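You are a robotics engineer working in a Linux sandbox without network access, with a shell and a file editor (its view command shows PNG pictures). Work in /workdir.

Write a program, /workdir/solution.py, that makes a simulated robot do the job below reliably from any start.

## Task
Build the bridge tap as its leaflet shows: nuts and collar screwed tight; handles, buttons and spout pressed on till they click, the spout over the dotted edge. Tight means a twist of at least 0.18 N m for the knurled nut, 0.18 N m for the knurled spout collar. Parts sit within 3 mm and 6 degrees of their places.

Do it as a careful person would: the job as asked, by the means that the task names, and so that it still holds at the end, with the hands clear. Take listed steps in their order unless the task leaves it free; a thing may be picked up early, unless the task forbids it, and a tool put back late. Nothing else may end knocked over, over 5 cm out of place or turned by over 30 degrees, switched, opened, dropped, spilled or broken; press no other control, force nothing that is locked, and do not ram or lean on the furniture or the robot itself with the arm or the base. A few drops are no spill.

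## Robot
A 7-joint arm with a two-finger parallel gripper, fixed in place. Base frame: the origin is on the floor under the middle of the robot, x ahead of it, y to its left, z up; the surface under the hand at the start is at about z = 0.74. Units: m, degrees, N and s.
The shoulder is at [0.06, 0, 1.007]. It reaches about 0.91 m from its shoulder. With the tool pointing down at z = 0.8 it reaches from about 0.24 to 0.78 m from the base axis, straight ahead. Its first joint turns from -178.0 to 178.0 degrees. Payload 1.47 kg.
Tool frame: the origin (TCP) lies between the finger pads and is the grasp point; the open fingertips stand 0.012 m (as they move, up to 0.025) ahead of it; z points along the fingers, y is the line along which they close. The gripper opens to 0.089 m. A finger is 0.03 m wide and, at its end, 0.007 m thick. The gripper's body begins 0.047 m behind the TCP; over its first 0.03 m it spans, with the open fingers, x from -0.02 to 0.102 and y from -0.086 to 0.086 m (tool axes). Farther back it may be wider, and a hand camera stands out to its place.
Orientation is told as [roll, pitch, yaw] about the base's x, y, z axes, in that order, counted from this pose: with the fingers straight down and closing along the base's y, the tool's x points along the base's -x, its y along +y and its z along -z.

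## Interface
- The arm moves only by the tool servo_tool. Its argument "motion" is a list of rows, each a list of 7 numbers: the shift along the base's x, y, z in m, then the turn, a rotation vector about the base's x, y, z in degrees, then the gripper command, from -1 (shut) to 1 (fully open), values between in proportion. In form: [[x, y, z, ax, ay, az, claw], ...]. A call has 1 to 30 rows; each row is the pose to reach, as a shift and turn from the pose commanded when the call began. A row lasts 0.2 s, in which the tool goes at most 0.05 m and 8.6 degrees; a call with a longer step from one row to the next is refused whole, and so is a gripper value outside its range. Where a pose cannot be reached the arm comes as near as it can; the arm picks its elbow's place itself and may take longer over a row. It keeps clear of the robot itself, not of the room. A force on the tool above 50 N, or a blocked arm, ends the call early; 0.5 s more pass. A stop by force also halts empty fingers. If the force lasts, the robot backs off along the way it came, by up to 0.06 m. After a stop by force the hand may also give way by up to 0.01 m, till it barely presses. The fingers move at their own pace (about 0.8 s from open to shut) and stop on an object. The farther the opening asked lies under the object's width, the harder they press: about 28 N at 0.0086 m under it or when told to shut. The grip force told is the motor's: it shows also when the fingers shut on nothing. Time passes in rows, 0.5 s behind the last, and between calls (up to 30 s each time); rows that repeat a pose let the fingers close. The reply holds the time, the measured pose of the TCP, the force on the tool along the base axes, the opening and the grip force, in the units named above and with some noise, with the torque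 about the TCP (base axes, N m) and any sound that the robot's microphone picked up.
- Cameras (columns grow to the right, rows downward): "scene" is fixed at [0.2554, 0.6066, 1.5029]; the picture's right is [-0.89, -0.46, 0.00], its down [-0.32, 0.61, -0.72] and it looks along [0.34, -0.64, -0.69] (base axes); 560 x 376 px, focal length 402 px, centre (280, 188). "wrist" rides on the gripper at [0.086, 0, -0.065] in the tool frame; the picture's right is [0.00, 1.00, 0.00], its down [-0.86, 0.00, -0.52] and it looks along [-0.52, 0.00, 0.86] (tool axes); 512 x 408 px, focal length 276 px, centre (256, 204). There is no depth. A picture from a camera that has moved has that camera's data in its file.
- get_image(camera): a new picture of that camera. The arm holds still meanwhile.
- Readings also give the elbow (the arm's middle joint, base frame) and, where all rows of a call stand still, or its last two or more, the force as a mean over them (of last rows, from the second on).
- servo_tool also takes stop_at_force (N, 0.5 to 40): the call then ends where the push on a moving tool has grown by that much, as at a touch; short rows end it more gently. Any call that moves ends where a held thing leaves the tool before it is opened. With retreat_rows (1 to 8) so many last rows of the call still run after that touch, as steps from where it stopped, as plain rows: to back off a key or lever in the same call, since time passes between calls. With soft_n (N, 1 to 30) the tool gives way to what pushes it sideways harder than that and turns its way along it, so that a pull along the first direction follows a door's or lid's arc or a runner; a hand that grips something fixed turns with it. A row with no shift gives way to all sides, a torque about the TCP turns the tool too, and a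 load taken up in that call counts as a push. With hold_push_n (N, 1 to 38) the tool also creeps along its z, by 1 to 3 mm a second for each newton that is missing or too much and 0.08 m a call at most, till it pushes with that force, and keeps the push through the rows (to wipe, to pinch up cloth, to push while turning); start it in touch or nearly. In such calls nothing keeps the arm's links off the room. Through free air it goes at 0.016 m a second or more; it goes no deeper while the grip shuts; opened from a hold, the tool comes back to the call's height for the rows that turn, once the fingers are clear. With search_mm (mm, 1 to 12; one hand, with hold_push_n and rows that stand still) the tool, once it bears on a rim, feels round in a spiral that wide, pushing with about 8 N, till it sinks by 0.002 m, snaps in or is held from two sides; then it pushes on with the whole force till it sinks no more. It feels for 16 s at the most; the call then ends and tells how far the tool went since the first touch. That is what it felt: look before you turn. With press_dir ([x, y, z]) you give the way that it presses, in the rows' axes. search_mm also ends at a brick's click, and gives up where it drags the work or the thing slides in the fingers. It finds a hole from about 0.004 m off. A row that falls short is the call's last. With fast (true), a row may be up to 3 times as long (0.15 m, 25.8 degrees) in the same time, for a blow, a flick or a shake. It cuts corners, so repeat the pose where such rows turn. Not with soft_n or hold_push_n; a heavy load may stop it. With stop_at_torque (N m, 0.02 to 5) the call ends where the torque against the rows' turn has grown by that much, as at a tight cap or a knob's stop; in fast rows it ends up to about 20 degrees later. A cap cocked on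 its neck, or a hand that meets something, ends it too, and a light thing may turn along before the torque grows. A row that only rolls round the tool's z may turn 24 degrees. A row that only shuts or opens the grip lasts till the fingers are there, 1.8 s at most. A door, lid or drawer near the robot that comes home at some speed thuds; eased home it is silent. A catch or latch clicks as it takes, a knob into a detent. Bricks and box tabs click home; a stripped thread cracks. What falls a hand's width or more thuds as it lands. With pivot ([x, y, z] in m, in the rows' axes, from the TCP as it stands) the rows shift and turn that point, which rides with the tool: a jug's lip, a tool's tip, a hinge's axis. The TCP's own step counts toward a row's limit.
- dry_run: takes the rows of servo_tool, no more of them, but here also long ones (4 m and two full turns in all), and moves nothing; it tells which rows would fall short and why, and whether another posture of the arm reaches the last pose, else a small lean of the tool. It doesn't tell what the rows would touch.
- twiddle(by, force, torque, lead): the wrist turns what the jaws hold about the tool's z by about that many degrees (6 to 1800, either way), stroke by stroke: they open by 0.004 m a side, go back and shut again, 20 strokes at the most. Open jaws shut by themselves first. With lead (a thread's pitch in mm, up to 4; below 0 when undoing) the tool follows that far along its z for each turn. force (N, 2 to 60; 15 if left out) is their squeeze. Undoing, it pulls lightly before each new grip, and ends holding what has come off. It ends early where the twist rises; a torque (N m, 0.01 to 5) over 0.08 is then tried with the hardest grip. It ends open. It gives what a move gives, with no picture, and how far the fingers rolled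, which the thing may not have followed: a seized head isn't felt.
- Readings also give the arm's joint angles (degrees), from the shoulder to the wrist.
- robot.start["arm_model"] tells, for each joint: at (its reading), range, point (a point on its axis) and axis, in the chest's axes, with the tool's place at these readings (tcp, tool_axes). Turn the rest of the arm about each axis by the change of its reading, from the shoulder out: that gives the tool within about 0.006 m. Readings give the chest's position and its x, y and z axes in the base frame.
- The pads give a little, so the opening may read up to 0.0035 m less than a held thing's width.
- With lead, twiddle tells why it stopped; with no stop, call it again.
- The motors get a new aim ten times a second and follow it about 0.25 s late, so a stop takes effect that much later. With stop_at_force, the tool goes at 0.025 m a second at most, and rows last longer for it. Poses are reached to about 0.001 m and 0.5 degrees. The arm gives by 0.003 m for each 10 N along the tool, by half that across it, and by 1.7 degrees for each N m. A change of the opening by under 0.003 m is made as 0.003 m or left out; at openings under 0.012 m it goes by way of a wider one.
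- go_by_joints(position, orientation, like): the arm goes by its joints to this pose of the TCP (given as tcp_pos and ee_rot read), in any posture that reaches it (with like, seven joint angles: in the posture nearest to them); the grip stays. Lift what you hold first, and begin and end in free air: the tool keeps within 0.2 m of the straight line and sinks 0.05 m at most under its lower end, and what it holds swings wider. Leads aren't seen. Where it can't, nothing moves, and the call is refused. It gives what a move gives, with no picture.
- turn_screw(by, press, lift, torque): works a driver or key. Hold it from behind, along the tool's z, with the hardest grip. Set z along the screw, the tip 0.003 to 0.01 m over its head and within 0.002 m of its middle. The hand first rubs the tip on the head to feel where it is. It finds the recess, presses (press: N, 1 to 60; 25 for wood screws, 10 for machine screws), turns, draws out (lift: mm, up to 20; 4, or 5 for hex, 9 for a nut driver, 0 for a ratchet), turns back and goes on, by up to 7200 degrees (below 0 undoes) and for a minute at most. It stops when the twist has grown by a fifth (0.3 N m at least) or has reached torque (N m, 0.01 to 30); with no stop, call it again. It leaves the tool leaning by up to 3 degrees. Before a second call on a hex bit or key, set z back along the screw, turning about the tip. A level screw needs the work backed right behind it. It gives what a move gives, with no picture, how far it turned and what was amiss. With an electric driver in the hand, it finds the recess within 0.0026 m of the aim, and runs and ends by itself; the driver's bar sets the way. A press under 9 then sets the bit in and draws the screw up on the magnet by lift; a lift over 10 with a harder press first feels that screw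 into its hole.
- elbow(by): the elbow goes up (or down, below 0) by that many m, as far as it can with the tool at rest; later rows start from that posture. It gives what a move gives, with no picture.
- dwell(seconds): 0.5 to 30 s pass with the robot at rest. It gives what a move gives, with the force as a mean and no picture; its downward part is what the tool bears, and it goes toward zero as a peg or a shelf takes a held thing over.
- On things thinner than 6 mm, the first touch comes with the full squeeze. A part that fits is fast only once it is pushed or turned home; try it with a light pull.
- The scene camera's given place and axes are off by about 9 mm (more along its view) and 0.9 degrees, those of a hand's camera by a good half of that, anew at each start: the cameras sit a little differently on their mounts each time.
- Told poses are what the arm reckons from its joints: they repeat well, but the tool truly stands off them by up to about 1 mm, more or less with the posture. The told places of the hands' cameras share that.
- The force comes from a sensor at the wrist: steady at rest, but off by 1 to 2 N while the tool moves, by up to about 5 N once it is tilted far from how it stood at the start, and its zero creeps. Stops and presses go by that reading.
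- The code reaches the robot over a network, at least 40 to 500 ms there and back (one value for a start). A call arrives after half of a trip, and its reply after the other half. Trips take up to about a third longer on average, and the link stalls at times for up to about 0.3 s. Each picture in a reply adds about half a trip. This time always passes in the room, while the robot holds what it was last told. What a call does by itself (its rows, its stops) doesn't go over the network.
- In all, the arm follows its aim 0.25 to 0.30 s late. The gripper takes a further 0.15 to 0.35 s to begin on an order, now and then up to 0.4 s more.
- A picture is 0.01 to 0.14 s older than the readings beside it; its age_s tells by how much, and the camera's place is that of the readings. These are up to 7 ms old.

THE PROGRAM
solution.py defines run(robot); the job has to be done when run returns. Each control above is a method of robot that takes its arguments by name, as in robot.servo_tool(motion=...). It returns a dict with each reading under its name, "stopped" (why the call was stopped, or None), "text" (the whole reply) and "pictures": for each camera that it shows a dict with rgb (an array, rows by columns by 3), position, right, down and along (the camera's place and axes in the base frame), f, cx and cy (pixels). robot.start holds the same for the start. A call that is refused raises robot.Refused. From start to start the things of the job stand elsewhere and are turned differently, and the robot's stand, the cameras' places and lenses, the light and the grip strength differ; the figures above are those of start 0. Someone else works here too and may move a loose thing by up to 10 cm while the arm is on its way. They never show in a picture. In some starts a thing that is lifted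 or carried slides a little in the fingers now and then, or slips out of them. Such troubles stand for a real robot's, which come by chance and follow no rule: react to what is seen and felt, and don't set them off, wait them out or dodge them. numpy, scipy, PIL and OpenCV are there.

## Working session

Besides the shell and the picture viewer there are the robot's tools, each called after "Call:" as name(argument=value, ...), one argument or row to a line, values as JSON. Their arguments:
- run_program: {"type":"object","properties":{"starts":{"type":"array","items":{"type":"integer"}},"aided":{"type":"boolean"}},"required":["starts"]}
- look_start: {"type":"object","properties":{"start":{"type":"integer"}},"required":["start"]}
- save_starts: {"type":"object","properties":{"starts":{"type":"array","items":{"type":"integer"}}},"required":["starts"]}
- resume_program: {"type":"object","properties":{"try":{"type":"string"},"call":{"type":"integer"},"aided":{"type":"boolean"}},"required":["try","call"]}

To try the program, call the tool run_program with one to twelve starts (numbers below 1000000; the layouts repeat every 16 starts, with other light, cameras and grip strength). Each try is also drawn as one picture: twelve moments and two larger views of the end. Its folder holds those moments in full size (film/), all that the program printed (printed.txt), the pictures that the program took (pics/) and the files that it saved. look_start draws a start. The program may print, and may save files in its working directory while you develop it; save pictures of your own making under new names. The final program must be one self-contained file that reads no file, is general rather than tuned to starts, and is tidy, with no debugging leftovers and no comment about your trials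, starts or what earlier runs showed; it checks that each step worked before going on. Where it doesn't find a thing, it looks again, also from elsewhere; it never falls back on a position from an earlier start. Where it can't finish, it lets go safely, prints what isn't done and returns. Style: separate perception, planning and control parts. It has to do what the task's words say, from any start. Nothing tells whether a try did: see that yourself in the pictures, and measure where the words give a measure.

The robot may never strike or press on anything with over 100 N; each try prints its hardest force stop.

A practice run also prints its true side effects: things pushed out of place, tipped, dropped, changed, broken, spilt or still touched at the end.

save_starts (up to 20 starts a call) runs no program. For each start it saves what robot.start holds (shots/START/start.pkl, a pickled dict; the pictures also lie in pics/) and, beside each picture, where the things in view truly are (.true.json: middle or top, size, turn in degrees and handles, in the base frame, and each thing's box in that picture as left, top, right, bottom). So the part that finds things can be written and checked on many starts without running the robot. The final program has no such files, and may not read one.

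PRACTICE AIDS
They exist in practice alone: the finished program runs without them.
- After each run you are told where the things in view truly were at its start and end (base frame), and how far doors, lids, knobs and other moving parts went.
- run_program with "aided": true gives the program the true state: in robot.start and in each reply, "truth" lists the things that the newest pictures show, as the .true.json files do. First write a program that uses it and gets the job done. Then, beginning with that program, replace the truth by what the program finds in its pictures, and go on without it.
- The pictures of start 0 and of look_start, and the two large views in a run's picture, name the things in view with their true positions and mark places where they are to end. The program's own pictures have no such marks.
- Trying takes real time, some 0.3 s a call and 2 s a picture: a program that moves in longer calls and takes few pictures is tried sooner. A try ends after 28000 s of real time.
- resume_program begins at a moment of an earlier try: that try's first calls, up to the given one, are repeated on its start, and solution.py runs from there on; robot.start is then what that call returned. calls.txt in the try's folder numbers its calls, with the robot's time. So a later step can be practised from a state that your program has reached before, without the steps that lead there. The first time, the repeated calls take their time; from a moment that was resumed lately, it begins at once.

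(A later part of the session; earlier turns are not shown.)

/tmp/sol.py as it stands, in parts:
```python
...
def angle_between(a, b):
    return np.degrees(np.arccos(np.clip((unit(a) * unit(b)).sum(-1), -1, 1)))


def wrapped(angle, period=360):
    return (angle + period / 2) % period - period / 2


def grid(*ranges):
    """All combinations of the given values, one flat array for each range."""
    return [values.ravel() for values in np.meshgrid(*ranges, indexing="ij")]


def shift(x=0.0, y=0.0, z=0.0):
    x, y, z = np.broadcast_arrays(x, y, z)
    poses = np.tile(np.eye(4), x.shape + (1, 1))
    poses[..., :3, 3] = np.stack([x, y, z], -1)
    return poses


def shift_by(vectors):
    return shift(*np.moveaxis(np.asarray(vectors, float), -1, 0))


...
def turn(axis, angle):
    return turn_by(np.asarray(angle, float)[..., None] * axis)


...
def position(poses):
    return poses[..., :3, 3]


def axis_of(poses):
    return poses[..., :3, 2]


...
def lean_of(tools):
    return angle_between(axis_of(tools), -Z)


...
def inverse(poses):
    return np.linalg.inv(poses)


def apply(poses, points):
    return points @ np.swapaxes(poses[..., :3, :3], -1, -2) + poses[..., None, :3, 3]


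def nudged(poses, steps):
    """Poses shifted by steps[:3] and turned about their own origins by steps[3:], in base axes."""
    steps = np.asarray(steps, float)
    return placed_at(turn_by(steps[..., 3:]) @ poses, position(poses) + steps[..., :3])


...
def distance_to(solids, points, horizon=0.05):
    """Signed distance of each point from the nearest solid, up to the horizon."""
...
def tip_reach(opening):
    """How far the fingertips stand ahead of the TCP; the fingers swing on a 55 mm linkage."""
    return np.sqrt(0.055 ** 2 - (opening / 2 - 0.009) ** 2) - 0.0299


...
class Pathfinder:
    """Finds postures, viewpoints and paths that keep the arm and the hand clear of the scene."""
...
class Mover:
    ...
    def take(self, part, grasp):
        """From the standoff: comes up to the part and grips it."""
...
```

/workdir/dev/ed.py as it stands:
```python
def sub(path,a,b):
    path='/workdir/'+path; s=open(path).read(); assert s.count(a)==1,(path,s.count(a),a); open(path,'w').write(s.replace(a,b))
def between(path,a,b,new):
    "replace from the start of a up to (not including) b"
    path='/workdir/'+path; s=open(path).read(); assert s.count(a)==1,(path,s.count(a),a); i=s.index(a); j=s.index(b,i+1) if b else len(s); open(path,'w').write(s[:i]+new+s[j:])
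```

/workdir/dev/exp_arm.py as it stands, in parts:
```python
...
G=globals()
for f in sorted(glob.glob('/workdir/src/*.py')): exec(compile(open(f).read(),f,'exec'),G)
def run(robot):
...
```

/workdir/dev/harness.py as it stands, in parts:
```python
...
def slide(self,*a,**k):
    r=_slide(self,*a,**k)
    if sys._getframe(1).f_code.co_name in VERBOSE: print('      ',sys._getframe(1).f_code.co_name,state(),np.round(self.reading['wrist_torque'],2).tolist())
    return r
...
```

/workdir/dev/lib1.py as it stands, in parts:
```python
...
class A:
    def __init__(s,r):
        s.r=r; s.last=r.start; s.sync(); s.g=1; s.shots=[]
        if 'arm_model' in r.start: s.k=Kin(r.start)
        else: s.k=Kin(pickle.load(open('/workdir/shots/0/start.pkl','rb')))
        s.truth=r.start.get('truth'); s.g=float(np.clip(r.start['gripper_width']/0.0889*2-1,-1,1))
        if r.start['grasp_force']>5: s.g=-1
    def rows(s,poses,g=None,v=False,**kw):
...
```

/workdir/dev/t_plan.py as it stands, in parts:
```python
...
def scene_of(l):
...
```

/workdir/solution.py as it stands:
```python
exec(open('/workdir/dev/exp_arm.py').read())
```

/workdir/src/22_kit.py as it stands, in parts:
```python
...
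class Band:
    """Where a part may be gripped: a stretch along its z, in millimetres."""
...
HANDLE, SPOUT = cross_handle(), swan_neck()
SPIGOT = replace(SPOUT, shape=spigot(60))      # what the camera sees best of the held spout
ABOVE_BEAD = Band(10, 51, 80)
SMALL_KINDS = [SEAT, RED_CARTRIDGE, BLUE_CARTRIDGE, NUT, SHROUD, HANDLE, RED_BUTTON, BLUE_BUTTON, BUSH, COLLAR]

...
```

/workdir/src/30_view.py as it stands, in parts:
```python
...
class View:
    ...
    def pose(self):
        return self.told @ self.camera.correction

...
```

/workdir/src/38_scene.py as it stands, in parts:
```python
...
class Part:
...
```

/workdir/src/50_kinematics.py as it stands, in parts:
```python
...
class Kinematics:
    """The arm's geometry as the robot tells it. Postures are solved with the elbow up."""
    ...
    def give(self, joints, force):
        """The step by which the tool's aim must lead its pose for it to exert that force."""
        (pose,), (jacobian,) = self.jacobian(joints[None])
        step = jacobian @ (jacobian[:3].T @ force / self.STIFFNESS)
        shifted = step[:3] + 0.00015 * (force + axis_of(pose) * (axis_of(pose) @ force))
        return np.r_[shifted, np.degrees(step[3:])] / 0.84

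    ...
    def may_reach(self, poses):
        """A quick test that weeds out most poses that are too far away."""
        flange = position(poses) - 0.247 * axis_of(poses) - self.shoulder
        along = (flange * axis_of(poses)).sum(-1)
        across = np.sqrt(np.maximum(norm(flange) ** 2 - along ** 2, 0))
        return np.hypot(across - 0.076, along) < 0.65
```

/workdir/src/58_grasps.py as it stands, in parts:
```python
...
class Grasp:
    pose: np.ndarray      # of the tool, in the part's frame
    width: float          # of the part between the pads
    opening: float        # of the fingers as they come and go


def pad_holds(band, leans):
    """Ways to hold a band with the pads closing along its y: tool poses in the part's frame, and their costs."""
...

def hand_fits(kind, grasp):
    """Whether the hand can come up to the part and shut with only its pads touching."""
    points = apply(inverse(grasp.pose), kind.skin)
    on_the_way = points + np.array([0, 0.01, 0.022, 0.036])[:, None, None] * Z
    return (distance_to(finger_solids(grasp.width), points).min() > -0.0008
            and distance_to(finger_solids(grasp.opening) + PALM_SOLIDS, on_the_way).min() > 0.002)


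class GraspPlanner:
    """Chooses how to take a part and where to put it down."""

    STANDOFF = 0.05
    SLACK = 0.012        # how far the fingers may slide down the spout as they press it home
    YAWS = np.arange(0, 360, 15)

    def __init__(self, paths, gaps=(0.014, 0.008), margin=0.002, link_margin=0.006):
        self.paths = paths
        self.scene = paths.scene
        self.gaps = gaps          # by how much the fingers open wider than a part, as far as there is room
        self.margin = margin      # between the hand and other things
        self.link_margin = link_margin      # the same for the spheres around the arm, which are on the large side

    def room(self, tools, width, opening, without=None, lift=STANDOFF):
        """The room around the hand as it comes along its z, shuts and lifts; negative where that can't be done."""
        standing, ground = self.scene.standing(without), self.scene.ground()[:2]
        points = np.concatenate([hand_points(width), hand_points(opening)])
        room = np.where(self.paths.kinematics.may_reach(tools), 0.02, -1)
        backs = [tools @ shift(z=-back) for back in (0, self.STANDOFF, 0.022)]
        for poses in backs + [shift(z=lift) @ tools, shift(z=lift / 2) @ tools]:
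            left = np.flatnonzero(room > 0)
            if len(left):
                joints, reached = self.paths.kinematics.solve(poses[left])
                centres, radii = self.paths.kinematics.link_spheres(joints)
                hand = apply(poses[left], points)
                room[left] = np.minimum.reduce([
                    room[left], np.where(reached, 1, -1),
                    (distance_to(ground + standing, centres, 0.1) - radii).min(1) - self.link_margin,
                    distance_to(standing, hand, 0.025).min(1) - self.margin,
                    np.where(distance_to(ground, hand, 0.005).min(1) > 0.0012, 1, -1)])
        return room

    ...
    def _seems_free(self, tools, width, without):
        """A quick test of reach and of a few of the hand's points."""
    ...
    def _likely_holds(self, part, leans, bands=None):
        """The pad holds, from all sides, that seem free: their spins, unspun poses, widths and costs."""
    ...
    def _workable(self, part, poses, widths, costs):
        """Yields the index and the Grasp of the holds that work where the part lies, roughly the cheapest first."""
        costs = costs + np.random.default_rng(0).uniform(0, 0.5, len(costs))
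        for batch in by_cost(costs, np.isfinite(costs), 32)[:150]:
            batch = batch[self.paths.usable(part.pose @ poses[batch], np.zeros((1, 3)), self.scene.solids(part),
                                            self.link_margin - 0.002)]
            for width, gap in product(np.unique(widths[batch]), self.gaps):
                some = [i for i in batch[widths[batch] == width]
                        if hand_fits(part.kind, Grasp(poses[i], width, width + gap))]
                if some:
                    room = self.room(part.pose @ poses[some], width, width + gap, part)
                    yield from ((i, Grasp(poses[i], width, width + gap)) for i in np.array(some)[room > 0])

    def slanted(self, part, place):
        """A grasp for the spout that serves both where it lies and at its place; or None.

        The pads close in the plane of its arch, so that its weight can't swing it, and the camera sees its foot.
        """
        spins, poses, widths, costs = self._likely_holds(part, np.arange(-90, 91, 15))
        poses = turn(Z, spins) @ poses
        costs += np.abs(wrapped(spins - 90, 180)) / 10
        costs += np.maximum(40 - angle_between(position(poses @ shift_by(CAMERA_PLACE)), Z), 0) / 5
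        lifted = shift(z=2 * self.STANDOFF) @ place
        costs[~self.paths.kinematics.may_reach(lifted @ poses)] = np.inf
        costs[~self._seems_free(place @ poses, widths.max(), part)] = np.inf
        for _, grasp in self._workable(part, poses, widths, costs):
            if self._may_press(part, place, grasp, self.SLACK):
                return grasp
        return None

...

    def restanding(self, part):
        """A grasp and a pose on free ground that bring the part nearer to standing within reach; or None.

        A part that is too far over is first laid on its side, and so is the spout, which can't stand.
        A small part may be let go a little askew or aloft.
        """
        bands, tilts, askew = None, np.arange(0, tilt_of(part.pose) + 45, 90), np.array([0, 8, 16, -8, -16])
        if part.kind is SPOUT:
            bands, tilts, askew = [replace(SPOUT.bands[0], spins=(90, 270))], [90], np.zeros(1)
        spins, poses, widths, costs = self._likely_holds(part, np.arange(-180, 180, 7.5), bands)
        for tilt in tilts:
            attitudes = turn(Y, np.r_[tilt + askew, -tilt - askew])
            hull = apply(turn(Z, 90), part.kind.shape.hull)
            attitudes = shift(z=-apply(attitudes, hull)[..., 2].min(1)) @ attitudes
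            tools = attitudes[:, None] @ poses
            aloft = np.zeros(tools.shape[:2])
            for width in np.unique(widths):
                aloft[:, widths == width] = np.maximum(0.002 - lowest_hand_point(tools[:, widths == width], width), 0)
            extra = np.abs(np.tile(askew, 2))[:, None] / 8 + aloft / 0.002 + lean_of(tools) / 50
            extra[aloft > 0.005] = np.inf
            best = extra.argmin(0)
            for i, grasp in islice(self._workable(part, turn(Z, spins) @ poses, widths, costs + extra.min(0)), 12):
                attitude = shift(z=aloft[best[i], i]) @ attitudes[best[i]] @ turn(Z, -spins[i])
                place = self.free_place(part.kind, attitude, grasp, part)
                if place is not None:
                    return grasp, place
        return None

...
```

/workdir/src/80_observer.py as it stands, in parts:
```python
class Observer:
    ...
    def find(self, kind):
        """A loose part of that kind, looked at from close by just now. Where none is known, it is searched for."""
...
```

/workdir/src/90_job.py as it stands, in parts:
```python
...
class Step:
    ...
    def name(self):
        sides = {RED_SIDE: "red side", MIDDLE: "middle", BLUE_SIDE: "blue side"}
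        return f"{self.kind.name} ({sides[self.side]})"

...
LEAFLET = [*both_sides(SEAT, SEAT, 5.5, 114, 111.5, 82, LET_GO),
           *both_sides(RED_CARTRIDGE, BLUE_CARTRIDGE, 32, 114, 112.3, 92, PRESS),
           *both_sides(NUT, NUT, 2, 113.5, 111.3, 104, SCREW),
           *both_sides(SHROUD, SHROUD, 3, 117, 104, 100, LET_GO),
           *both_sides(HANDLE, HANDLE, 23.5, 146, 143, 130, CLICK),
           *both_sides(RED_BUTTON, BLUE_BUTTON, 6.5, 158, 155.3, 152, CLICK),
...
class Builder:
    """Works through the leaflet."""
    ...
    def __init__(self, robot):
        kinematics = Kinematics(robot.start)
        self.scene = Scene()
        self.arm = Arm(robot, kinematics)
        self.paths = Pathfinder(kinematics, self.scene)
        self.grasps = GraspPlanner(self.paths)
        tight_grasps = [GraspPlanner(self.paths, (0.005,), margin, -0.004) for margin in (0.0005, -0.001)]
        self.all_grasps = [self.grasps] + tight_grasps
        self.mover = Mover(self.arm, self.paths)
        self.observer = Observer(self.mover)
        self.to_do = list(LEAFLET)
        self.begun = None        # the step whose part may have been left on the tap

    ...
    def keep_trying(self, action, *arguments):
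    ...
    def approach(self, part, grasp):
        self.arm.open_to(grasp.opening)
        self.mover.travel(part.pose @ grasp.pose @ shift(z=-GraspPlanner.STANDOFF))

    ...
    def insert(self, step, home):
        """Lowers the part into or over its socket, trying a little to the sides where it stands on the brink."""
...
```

```bash
cd /workdir; n=$(grep -n "mounted: spout collar" runs/025_start96/log.txt | tail -1 | cut -d: -f1); tail -n +$n runs/025_start96/log.txt | cut -c1-200 | head -70
```

```text
mounted: spout collar (middle)
#1165 2111s inspect(<spout [ 727.1 -314.7  863.6] tilt 0 einf>) -> <spout [ 727.1 -314.7  863.6] tilt 0 einf> 
#1165 2111s slanted(<spout [ 727.1 -314.7  863.6] tilt 0 einf>, [640.5 -50.1 847.3] t0 y-180) -> <g w20/34 lean 30> 
    confirm <spout [ 727.3 -314.4  863.6] tilt 0 einf> TRUE swan neck spout d[ 0.7 -0.6 -0.6] tilt 0 yaw 0.0
#1180 2140s grip(spout, <g w20/34 lean 30>) ->  tcp [ 719.3 -260.3  879.8] w20.0 F[-1.  1.  0.]
    locate_held [0. 0. 0. 0. 0. 0.] ref [ 0.2 -0.6  0.2]  TRUE  d[-0.5 -1.4  0. ] tilt 0 yaw -89.0
   INJECTED slip
#1185 2150s hover_over(spout (middle)) !! INJECTED slip | tcp [ 640.5  -41.5 1052.2] w20.0 F[-1.  1. -2.]
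trying again, as INJECTED slip
#1192 2167s feel_down(0.0081) -> False tcp [415.8 318.  768.4] w20.0 F[-1.  1. -2.]
#1194 2170s put_down([478.6 209.6 760.1] t90 y30) ->  tcp [394.5 355.6 793.5] w34.0 F[-1.  1.  0.]
#1203 2182s examine(spout, [640.5 -50.1 847.3] t0 y-180, 0.0440) ->  
#1231 2220s inspect(<spout [472.3 329.2 750.6] tilt 91 einf>) -> <spout [472.3 329.2 750.6] tilt 91 einf> 
#1231 2220s slanted(<spout [472.3 329.2 750.6] tilt 91 einf>, [640.5 -50.1 847.3] t0 y-180) -> <g w20/34 lean 45> 
    confirm <spout [472.1 329.2 750.5] tilt 91 einf> TRUE swan neck spout d[-0.1  1.8  1.5] tilt 91 yaw -32.0
#1244 2242s grip(spout, <g w20/34 lean 45>) ->  tcp [421.9 307.2 770.8] w20.0 F[-1.  1.  0.]
    locate_held [0. 0. 0. 0. 0. 0.] ref [ 0.2 -0.6  0.2]  TRUE  d[-0.6  1.3  2.5] tilt 0 yaw -89.0
    locate_body [-0.4  1.  -0.   0.   0.  -0.1]
#1250 2253s hover_over(spout (middle)) -> [640.  -27.8 963. ] t135 y90 
#1256 2264s feel_down(0.0438, 0.0015) -> True tcp [640.7 -28.4 994.3] w20.0 F[-2.  1. -1.]
   INJECTED weak
trying again, as INJECTED not home
#1268 2280s examine(spout, [640.1 -49.1 847.3] t0 y-180, 0.0440) -> <spout [583.1 -48.  951.4] tilt 4 e80> 
#1268 2280s restanding(<spout [583.1 -48.  951.4] tilt 4 e80>) -> (<g w20/34 lean 82>, [589.6 364.6 750. ] t90 y-90) 
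    confirm <spout [582.2 -47.6 951. ] tilt 3 e80> TRUE swan neck spout d[-2.2  0.6  2. ] tilt 3 yaw -92.0
#1284 2305s grip(spout, <g w20/34 lean 82>) ->  tcp [633.4 -67.5 993.6] w20.0 F[-2.  1. -0.]
#1292 2324s feel_down(0.0085) -> True tcp [442.2 365.  770.4] w20.0 F[-1.  0. -2.]
#1294 2327s put_down([589.6 364.6 750. ] t90 y-90) ->  tcp [435.2 365.8 819.7] w34.4 F[-1.  1. -0.]
#1304 2340s inspect(<spout [481.2 311.5 750.7] tilt 91 einf>) -> <spout [481.2 311.5 750.7] tilt 91 einf> 
#1304 2340s slanted(<spout [481.2 311.5 750.7] tilt 91 einf>, [640.1 -49.1 847.3] t0 y-180) -> <g w20/34 lean 45> 
    confirm <spout [481.1 311.6 750.7] tilt 91 einf> TRUE swan neck spout d[-2.1 -0.6  1.3] tilt 91 yaw 153.0
#1317 2359s grip(spout, <g w20/34 lean 45>) ->  tcp [475.5 366.1 770.1] w20.0 F[-1.  0.  0.]
    locate_held [0. 0. 0. 0. 0. 0.] ref [ 0.2 -0.6  0.2]  TRUE  d[-0.6 -0.8  2. ] tilt 0 yaw -90.0
    locate_body [ 0.  -0.9 -0.   0.   0.  -0. ]
#1325 2373s hover_over(spout (middle)) -> [640.2 -69.8 961.6] t135 y-90 
#1333 2391s feel_down(0.0441, 0.0015) -> True tcp [640.  -69.2 959.7] w20.0 F[-1.  1. -1.]
       press tcp [640.  -69.4 959.5] w20.0 F[-1.  1.  6.] [-0.04, -0.2, -0.09]
       press tcp [639.8 -69.6 959.2] w20.0 F[-1.  1. 12.] [0.07, -0.14, -0.08]
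   #1336 servo_tool None ['heard: snap'] 
       press tcp [639.4 -69.1 958.3] w20.0 F[-1.  1. 18.] [0.04, -0.14, -0.11]
       press tcp [639.5 -69.  958.3] w20.0 F[-3.  2.  1.] [-0.01, -0.27, -0.08]
#1337 2398s press(39, 0.9526) ->  tcp [639.5 -69.  958.3] w20.0 F[-3.  2.  1.]
mounted: spout (middle)
```

```bash
cd /workdir/dev; python3 - <<'E'
from ed import *
sub('src/58_grasps.py','''    opening: float        # of the fingers as they come and go
''','''    opening: float        # of the fingers as they come and go
    slack: float = 0.003  # how far the pads may slide down the part as they press it home
''')
sub('src/58_grasps.py','''def hand_fits(kind''','''def way_to_bead(poses):
    """How far the pads can slide down the spout, from each of these tool poses in its frame, till they meet its bead."""
    ways = np.arange(0, 0.13, MM)
    x, _, z = np.moveaxis(apply(inverse(poses), (BEAD_HEIGHT + ways)[:, None] * Z), -1, 0)
    return ways[((np.abs(x) < 0.015) & (z < tip_reach(SPOUT.bands[0].width))).argmax(-1)]


def hand_fits(kind''')
between('src/58_grasps.py','    def slanted(','    def restanding(','''    def slanted(self, spout, place):
        """A grasp for the spout that serves both where it lies and at its place; or None.

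        The pads close in the plane of its arch, so that its weight can't swing it, and the camera sees its foot.
        If it can be had, there is room for the pads to slide down to the bead, on which they can press harder.
        """
        spins, poses, widths, costs = self._likely_holds(spout, np.arange(-90, 91, 7.5))
        poses = turn(Z, spins) @ poses
        costs += np.abs(wrapped(spins - 90, 180)) / 10
        costs += np.maximum(40 - angle_between(position(poses @ shift_by(CAMERA_PLACE)), Z), 0) / 5
        costs[~self.paths.kinematics.may_reach(shift(z=2 * self.STANDOFF) @ place @ poses)] = np.inf
        for slacks in (way_to_bead(poses) + 0.002, np.full(len(poses), 0.009)):
            slid = shift(z=-slacks) @ poses
            good = np.isfinite(costs) & self._seems_free(place @ slid, SPOUT.bands[0].width, spout)
            good[good] = palm_room(SPOUT, slid[good]) > 0.002
            for i, grasp in self._workable(spout, poses, widths, np.where(good, costs, np.inf)):
                tools = shift(z=np.linspace(0, -slacks[i] - 0.002, 4)) @ place @ grasp.pose
                if self.room(tools, grasp.width, grasp.opening, spout, 2 * self.STANDOFF).min() > 0.001:
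                    return replace(grasp, slack=slacks[i])
        return None

''')
sub('src/58_grasps.py','''def hand_fits(kind''','''def palm_room(kind, poses):
    """How far the palm stays from a part at each of these tool poses in the part's frame."""
    return distance_to(PALM_SOLIDS, apply(inverse(poses), kind.skin)).min(1) if len(poses) else np.zeros(0)


def hand_fits(kind''')
sub('src/58_grasps.py','''    SLACK = 0.012        # how far the fingers may slide down the spout as they press it home
''','')
sub('src/22_kit.py','ABOVE_BEAD = Band(10, 51, 80)\n','BEAD_HEIGHT = 0.047\n')
sub('src/58_grasps.py',"gaps=(0.014, 0.008), margin=0.002, link_margin=0.006):","gaps=(0.014, 0.008), margin=0.002):")
sub('src/58_grasps.py',"        self.link_margin = link_margin      # the same for the spheres around the arm, which are on the large side\n","")
sub('src/58_grasps.py',"    YAWS = np.arange","    LINK_MARGIN = 0.004      # between other things and the spheres around the arm\n    YAWS = np.arange")
sub('src/58_grasps.py',".min(1) - self.link_margin,",".min(1) - self.LINK_MARGIN,")
sub('src/58_grasps.py',"self.link_margin - 0.002)]","self.LINK_MARGIN)]")
sub('src/90_job.py',"(0.005,), margin, -0.004)","(0.005,), margin)")
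E
cat t_y.py | cut -c1-260; cat > t_sl.py <<'E'
from t_plan import *
for l in map(int,sys.argv[1:]):
    d,sc=scene_of(l); kin=Kinematics(d['start']); gp=GraspPlanner(Pathfinder(kin,sc)); p=sc.loose[0]; sc.loose=[p]
    sc.mounted=[Part(s.kind,s.place) for s in LEAFLET[:14]]; pl=sc.body@LEAFLET[14].place; msg=''
    for it in range(2):
        t=time.time(); g=gp.slanted(p,pl)
        if g: msg+=' | lean %.0f h %.0f slack %.0f y %s cam %.0f fits %s %.0fs'%(lean_of(g.pose),(position(g.pose)+axis_of(g.pose)*.017)[2]*1e3,g.slack*1e3,g.pose[:2,1].round(1),angle_between(position(g.pose@shift_by(CAMERA_PLACE)),Z),hand_fits(SPOUT,replace(g,pose=shift(z=.008-g.slack)@g.pose)),time.time()-t)
        else: msg+=' | NONE'
        r=gp.restanding(p)
        if not r: break
        p.pose=r[1]
    print(l,msg,flush=True)
E
export OMP_NUM_THREADS=1; python3 t_sl.py 0 1 2 3 4 5 6 7 > /tmp/a.txt 2>&1 & python3 t_sl.py 8 9 10 11 12 13 14 15 > /tmp/b.txt 2>&1; wait; cat /tmp/a.txt /tmp/b.txt
```

```text
from t_plan import *
for l in map(int,sys.argv[1:]):
    d,sc=scene_of(l); kin=Kinematics(d['start']); paths=Pathfinder(kin,sc); gp=GraspPlanner(paths)
    sc.loose=sc.loose[:1]; p=sc.loose[0]; pl=sc.body@shift(z=.095)@turn(Z,180)
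    sc.mounted=[Part(HANDLE,shift(0,y*MM,.130)) for y in(90,-90)]+[Part(COLLAR,shift(z=.114))]
    t0=time.time(); g=gp.slanted(p,pl)
    if g is None: print(l,'no direct'); continue
    msg='%d lean %.0f h %.0f %.0fs'%(l,lean_of(g.pose),(position(g.pose)+axis_of(g.pose)*.02)[2]*1e3,time.time()-t0); sc.loose=[]
    for att in turn(X,(90,-90)):
        lowest=apply(att,SPOUT.shape.hull)[:,2].min(); aloft=max(0,lowest+.003-lowest_hand_point(att@g.pose,g.width)); t0=time.time()
        place=gp.free_place(SPOUT,shift(z=aloft-lowest)@att,g) if aloft<.02 else None
        msg+=' | aloft %.0f %s %.0fs'%(aloft*1e3,None if place is None else position(inverse(sc.board)@place@shift_by(SPOUT.shape.middle)).round(2),time.time()-t0)
        if place is not None:
            q=Part(SPOUT,shift(z=-aloft)@place); sc.loose=[q]; g2=gp.slanted(q,pl); msg+=' regrasp %s'%(g2 and lean_of(g2.pose).round()); sc.loose=[]
    print(msg)
0  | lean 45 h 106 slack 9 y [-1.  0.] cam 48 fits True 48s | lean 38 h 103 slack 9 y [-1.  0.] cam 48 fits True 1s
1  | lean 45 h 102 slack 9 y [-1.  0.] cam 50 fits True 51s | lean 53 h 108 slack 9 y [-1.  0.] cam 54 fits True 2s
2  | lean 45 h 106 slack 9 y [-1.  0.] cam 48 fits True 51s | lean 38 h 103 slack 9 y [-1.  0.] cam 48 fits True 1s
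3  | lean 45 h 123 slack 9 y [-1.  0.] cam 44 fits True 54s | lean 38 h 103 slack 9 y [-1.  0.] cam 48 fits True 1s
4  | lean 45 h 106 slack 9 y [-1.  0.] cam 48 fits True 31s | lean 53 h 108 slack 9 y [-1.  0.] cam 54 fits True 1s
5  | lean 38 h 123 slack 9 y [-1.  0.] cam 40 fits True 12s | lean 38 h 103 slack 9 y [-1.  0.] cam 48 fits True 1s
6  | lean 38 h 113 slack 9 y [-1.  0.] cam 42 fits True 56s | lean 38 h 103 slack 9 y [-1.  0.] cam 48 fits True 1s
7  | lean 38 h 123 slack 9 y [-1.  0.] cam 40 fits True 54s | lean 38 h 103 slack 9 y [-1.  0.] cam 48 fits True 1s
8  | lean 45 h 123 slack 9 y [-1.  0.] cam 44 fits True 47s | lean 53 h 103 slack 9 y [-1.  0.] cam 56 fits True 1s
9  | lean 45 h 106 slack 9 y [-1.  0.] cam 48 fits True 50s | lean 38 h 103 slack 9 y [-1.  0.] cam 48 fits True 1s
10  | lean 30 h 120 slack 9 y [ 1. -0.] cam 38 fits True 140s | lean 38 h 86 slack 9 y [ 1. -0.] cam 52 fits True 1s
11  | lean 38 h 123 slack 9 y [-1.  0.] cam 40 fits True 22s | lean 38 h 103 slack 9 y [-1.  0.] cam 48 fits True 1s
12  | lean 38 h 123 slack 9 y [-1.  0.] cam 40 fits True 54s | lean 53 h 108 slack 9 y [-1.  0.] cam 54 fits True 2s
13  | lean 45 h 106 slack 9 y [-1.  0.] cam 48 fits True 30s | lean 53 h 108 slack 9 y [-1.  0.] cam 54 fits True 1s
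14  | lean 38 h 110 slack 9 y [-1.  0.] cam 44 fits True 51s | lean 53 h 108 slack 9 y [-1.  0.] cam 54 fits True 1s
15  | lean 38 h 110 slack 9 y [-1.  0.] cam 44 fits True 45s | lean 38 h 103 slack 9 y [-1.  0.] cam 48 fits True 1s
```

```bash
cd /workdir/dev; cat > t_x.py <<'E'
from t_plan import *
from collections import Counter
for l in map(int,sys.argv[1:]):
    d,sc=scene_of(l); kin=Kinematics(d['start']); gp=GraspPlanner(Pathfinder(kin,sc)); p=sc.loose[0]; sc.loose=[p]
    sc.mounted=[Part(s.kind,s.place) for s in LEAFLET[:14]]; pl=sc.body@LEAFLET[14].place
    P,c=pad_holds(Band(10,100,101),np.arange(-90,91,7.5)); spin,i=grid(np.arange(0,360,15),np.arange(len(P))); P=turn(Z,spin)@P[i]
    P=shift(z=-way_to_bead(P)-.002)@P
    g=kin.may_reach(pl@P); print('reach',g.sum()); g[g]=palm_room(SPOUT,P[g])>.002; print('palm',g.sum())
    g[g]=gp._seems_free(pl@P[g],.02,p); print('free',g.sum())
    idx=[k for k in np.flatnonzero(g) if hand_fits(SPOUT,Grasp(shift(z=.008)@P[k],.02,.028))]; print('fits',len(idx))
    r=gp.room(pl@P[idx],.02,.028,p,.1); idx=np.array(idx)[r>0]; print('room',len(idx))
    print(sorted(Counter((int(spin[k]),int(round(lean_of(P[k]))),int(position(P[k]@shift_by(CAMERA_PLACE))[2]>position(P[k]@shift(0,0,-.065))[2])) for k in idx).items()))
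E
OMP_NUM_THREADS=1 python3 t_x.py 0 10
```

```text
reach 11316
palm 2957
free 710
fits 626
room 170
[((30, 82, 1), 23), ((30, 90, 1), 25), ((120, 53, 0), 2), ((120, 60, 0), 2), ((135, 45, 0), 2), ((135, 53, 0), 7), ((135, 60, 0), 1), ((150, 83, 0), 23), ((210, 83, 0), 23), ((225, 45, 0), 2), ((225, 53, 0), 7), ((225, 60, 0), 1), ((240, 53, 0), 2), ((240, 60, 0), 2), ((330, 82, 1), 23), ((330, 90, 1), 25)]
reach 11272
palm 4105
free 1120
fits 1103
room 157
[((0, 45, 0), 6), ((0, 53, 0), 7), ((0, 60, 0), 10), ((15, 45, 0), 5), ((30, 45, 0), 6), ((30, 53, 0), 7), ((30, 60, 0), 8), ((45, 45, 0), 6), ((45, 53, 0), 7), ((45, 60, 0), 1), ((60, 53, 0), 2), ((60, 60, 0), 2), ((120, 53, 0), 2), ((120, 60, 0), 2), ((150, 67, 1), 12), ((300, 53, 0), 2), ((300, 60, 0), 2), ((315, 45, 0), 6), ((315, 53, 0), 7), ((315, 60, 0), 1), ((330, 45, 0), 6), ((330, 53, 0), 7), ((330, 60, 0), 9), ((330, 68, 0), 12), ((345, 45, 0), 6), ((345, 53, 0), 7), ((345, 60, 0), 9)]
```

```bash
cd /workdir; for f in runs/02[0-5]*/log.txt runs/01[89]*/log.txt; do python3 - $f <<'E'
import sys,re
L=open(sys.argv[1]).read().splitlines(); out=[]; cur=[]; snap=False; name=''
for l in L:
    m=re.search(r'hover_over\((.*?)\) ',l)
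    if m: name=m.group(1)
    m=re.match(r'\s+press tcp \[.*?([\d.]+)\s*\] w\S+ F\[.*?(-?[\d.]+)\s*\]',l)
    if m: cur.append((float(m.group(1)),float(m.group(2)),snap)); snap=False
    if 'snap' in l: snap=True
    if re.search(r' press\(',l):
        if cur and len(cur)>2 and ('cartridge' in name or name.startswith('spout (')  or 'handle' in name):
            out.append(name[:5]+':'+('/'.join('%.0f%s'%(f,'*'*s) for z,f,s in cur[:-1][-3:]) if 'cart' not in name else 'max%.0f'%max(f for z,f,s in cur)))
        cur=[]
if out: print(sys.argv[1].split('/')[1],*out)
E
done
```

```text
020_start50 spout:20/25/29*
020_start55 spout:6/12/18*
020_start56 spout:-1/-2/3
023_start84 red c:max32 red c:max41 blue :max31 blue :max41 cross:10/15/20* cross:9/15/18* spout:6/5 spout:5/5 spout:4/4 spout:5/5 spout:5/6 spout:6/6 spout:5/5 spout:4/4 spout:3/3 spout:3/3 spout:3/3 spout:3/4 spout:3/3 spout:3/3 spout:3/3
023_start89 red c:max30 red c:max40 blue :max31 blue :max40 cross:26/31/31 cross:21/27/32* cross:8/15/20* spout:13/20/25*
023_start90 red c:max30 red c:max40 blue :max30 blue :max40
023_start94 red c:max32 red c:max40 blue :max30 blue :max39 cross:14/20/25* cross:8/14/18* spout:7/12/18*
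025_start100 red c:max32 red c:max41 blue :max32 blue :max41 cross:9/15/19* cross:14/19/25*
025_start101 red c:max32 red c:max40 blue :max30 blue :max40 cross:19/27/29* cross:26/30/30 cross:20/25/31* spout:5/6 spout:6/6 spout:6/6 spout:6/7 spout:6/6 spout:6/6 spout:6/6 spout:6/6 spout:6/6 spout:6/6 spout:6/6 spout:6/6 spout:6/6
025_start103 red c:max31 red c:max40 blue :max31 blue :max40 cross:8/14/19* cross:8/15/20*
025_start106 red c:max30 red c:max40 blue :max30 blue :max40 cross:6/13/17* cross:7/13/18*
025_start96 red c:max32 red c:max40 blue :max32 blue :max41 cross:9/15/20* cross:14/20/26* spout:6/12/18*
025_start98 red c:max31 red c:max39 blue :max30 blue :max40 cross:22/27/30* cross:8/14/18*
025_start99 red c:max31 red c:max40 blue :max29 blue :max39 cross:19/26/29* cross:20/26/28*
```

```bash
cd /workdir; python3 - <<'E'
import sys; sys.path.insert(0,'dev')
from ed import *
between('src/58_grasps.py','    def slanted(','    def restanding(','''    def slanted(self, spout, place):
        """A grasp for the spout that serves both where it lies and at its place; or None.

        The pads close in the plane of its arch, so that its weight can't swing it, and the camera sees its foot.
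        """
        spins, poses, widths, costs = self._likely_holds(spout, np.arange(-90, 91, 15))
        poses = turn(Z, spins) @ poses
        costs += np.abs(wrapped(spins - 90, 180)) / 10
        costs += np.maximum(40 - angle_between(position(poses @ shift_by(CAMERA_PLACE)), Z), 0) / 5
        lifted = shift(z=2 * self.STANDOFF) @ place
        costs[~self.paths.kinematics.may_reach(lifted @ poses)] = np.inf
        costs[~self._seems_free(place @ poses, widths.max(), spout)] = np.inf
        for _, grasp in self._workable(spout, poses, widths, costs):
            tools = shift(z=np.array([0, -self.SLACK])) @ place @ grasp.pose
            if self.room(tools, grasp.width, grasp.opening, spout, 2 * self.STANDOFF).min() > 0.001:
                return grasp
        return None

''')
sub('src/58_grasps.py',"    YAWS = np.arange","    SLACK = 0.012            # how far the fingers may slide down the spout as they press it home\n    YAWS = np.arange")
sub('src/58_grasps.py','''    slack: float = 0.003  # how far the pads may slide down the part as they press it home
''','')
E
cat > dev/exp_fric.py <<'E'
import glob,pickle
G=globals()
for f in sorted(glob.glob('/workdir/src/*.py')): exec(compile(open(f).read(),f,'exec'),G)
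def run(robot):
    b=Builder(robot); b.keep_trying(b.observer.survey); st=LEAFLET[14]; arm=b.arm
    p=b.observer.find(SPOUT); g=b.grasps.slanted(p,b.scene.body@st.place)
    b.approach(p,g); b.mover.take(p,g); out=[]; z0=arm.pose[2,3]; line=arm.aim; f0=arm.force
    for F in (10,20,28,32,36,40,43,46):
        try: arm.slide(nudged(shift(z=arm.pose[2,3]-line[2,3])@line,arm.kinematics.give(arm.joints,-F*Z)),.003,hold=4)
        except Setback as e: out.append('blocked'); break
        line=shift_by(arm.YIELD*(arm.force-f0)*[1,1,0])@line
        out.append('%.0f@%.1f'%((arm.force-f0)[2],(arm.pose[2,3]-z0)*1e3))
        if arm.pose[2,3]<z0-.009: break
    print('grip',arm.reading['grasp_force'],'lean %.0f'%lean_of(g.pose),*out)
    arm.slide(shift(z=arm.pose[2,3]-line[2,3])@line,.006,hold=2)
E
echo "exec(open('/workdir/dev/exp_fric.py').read())" > solution.py
```

```text
(no output)
```

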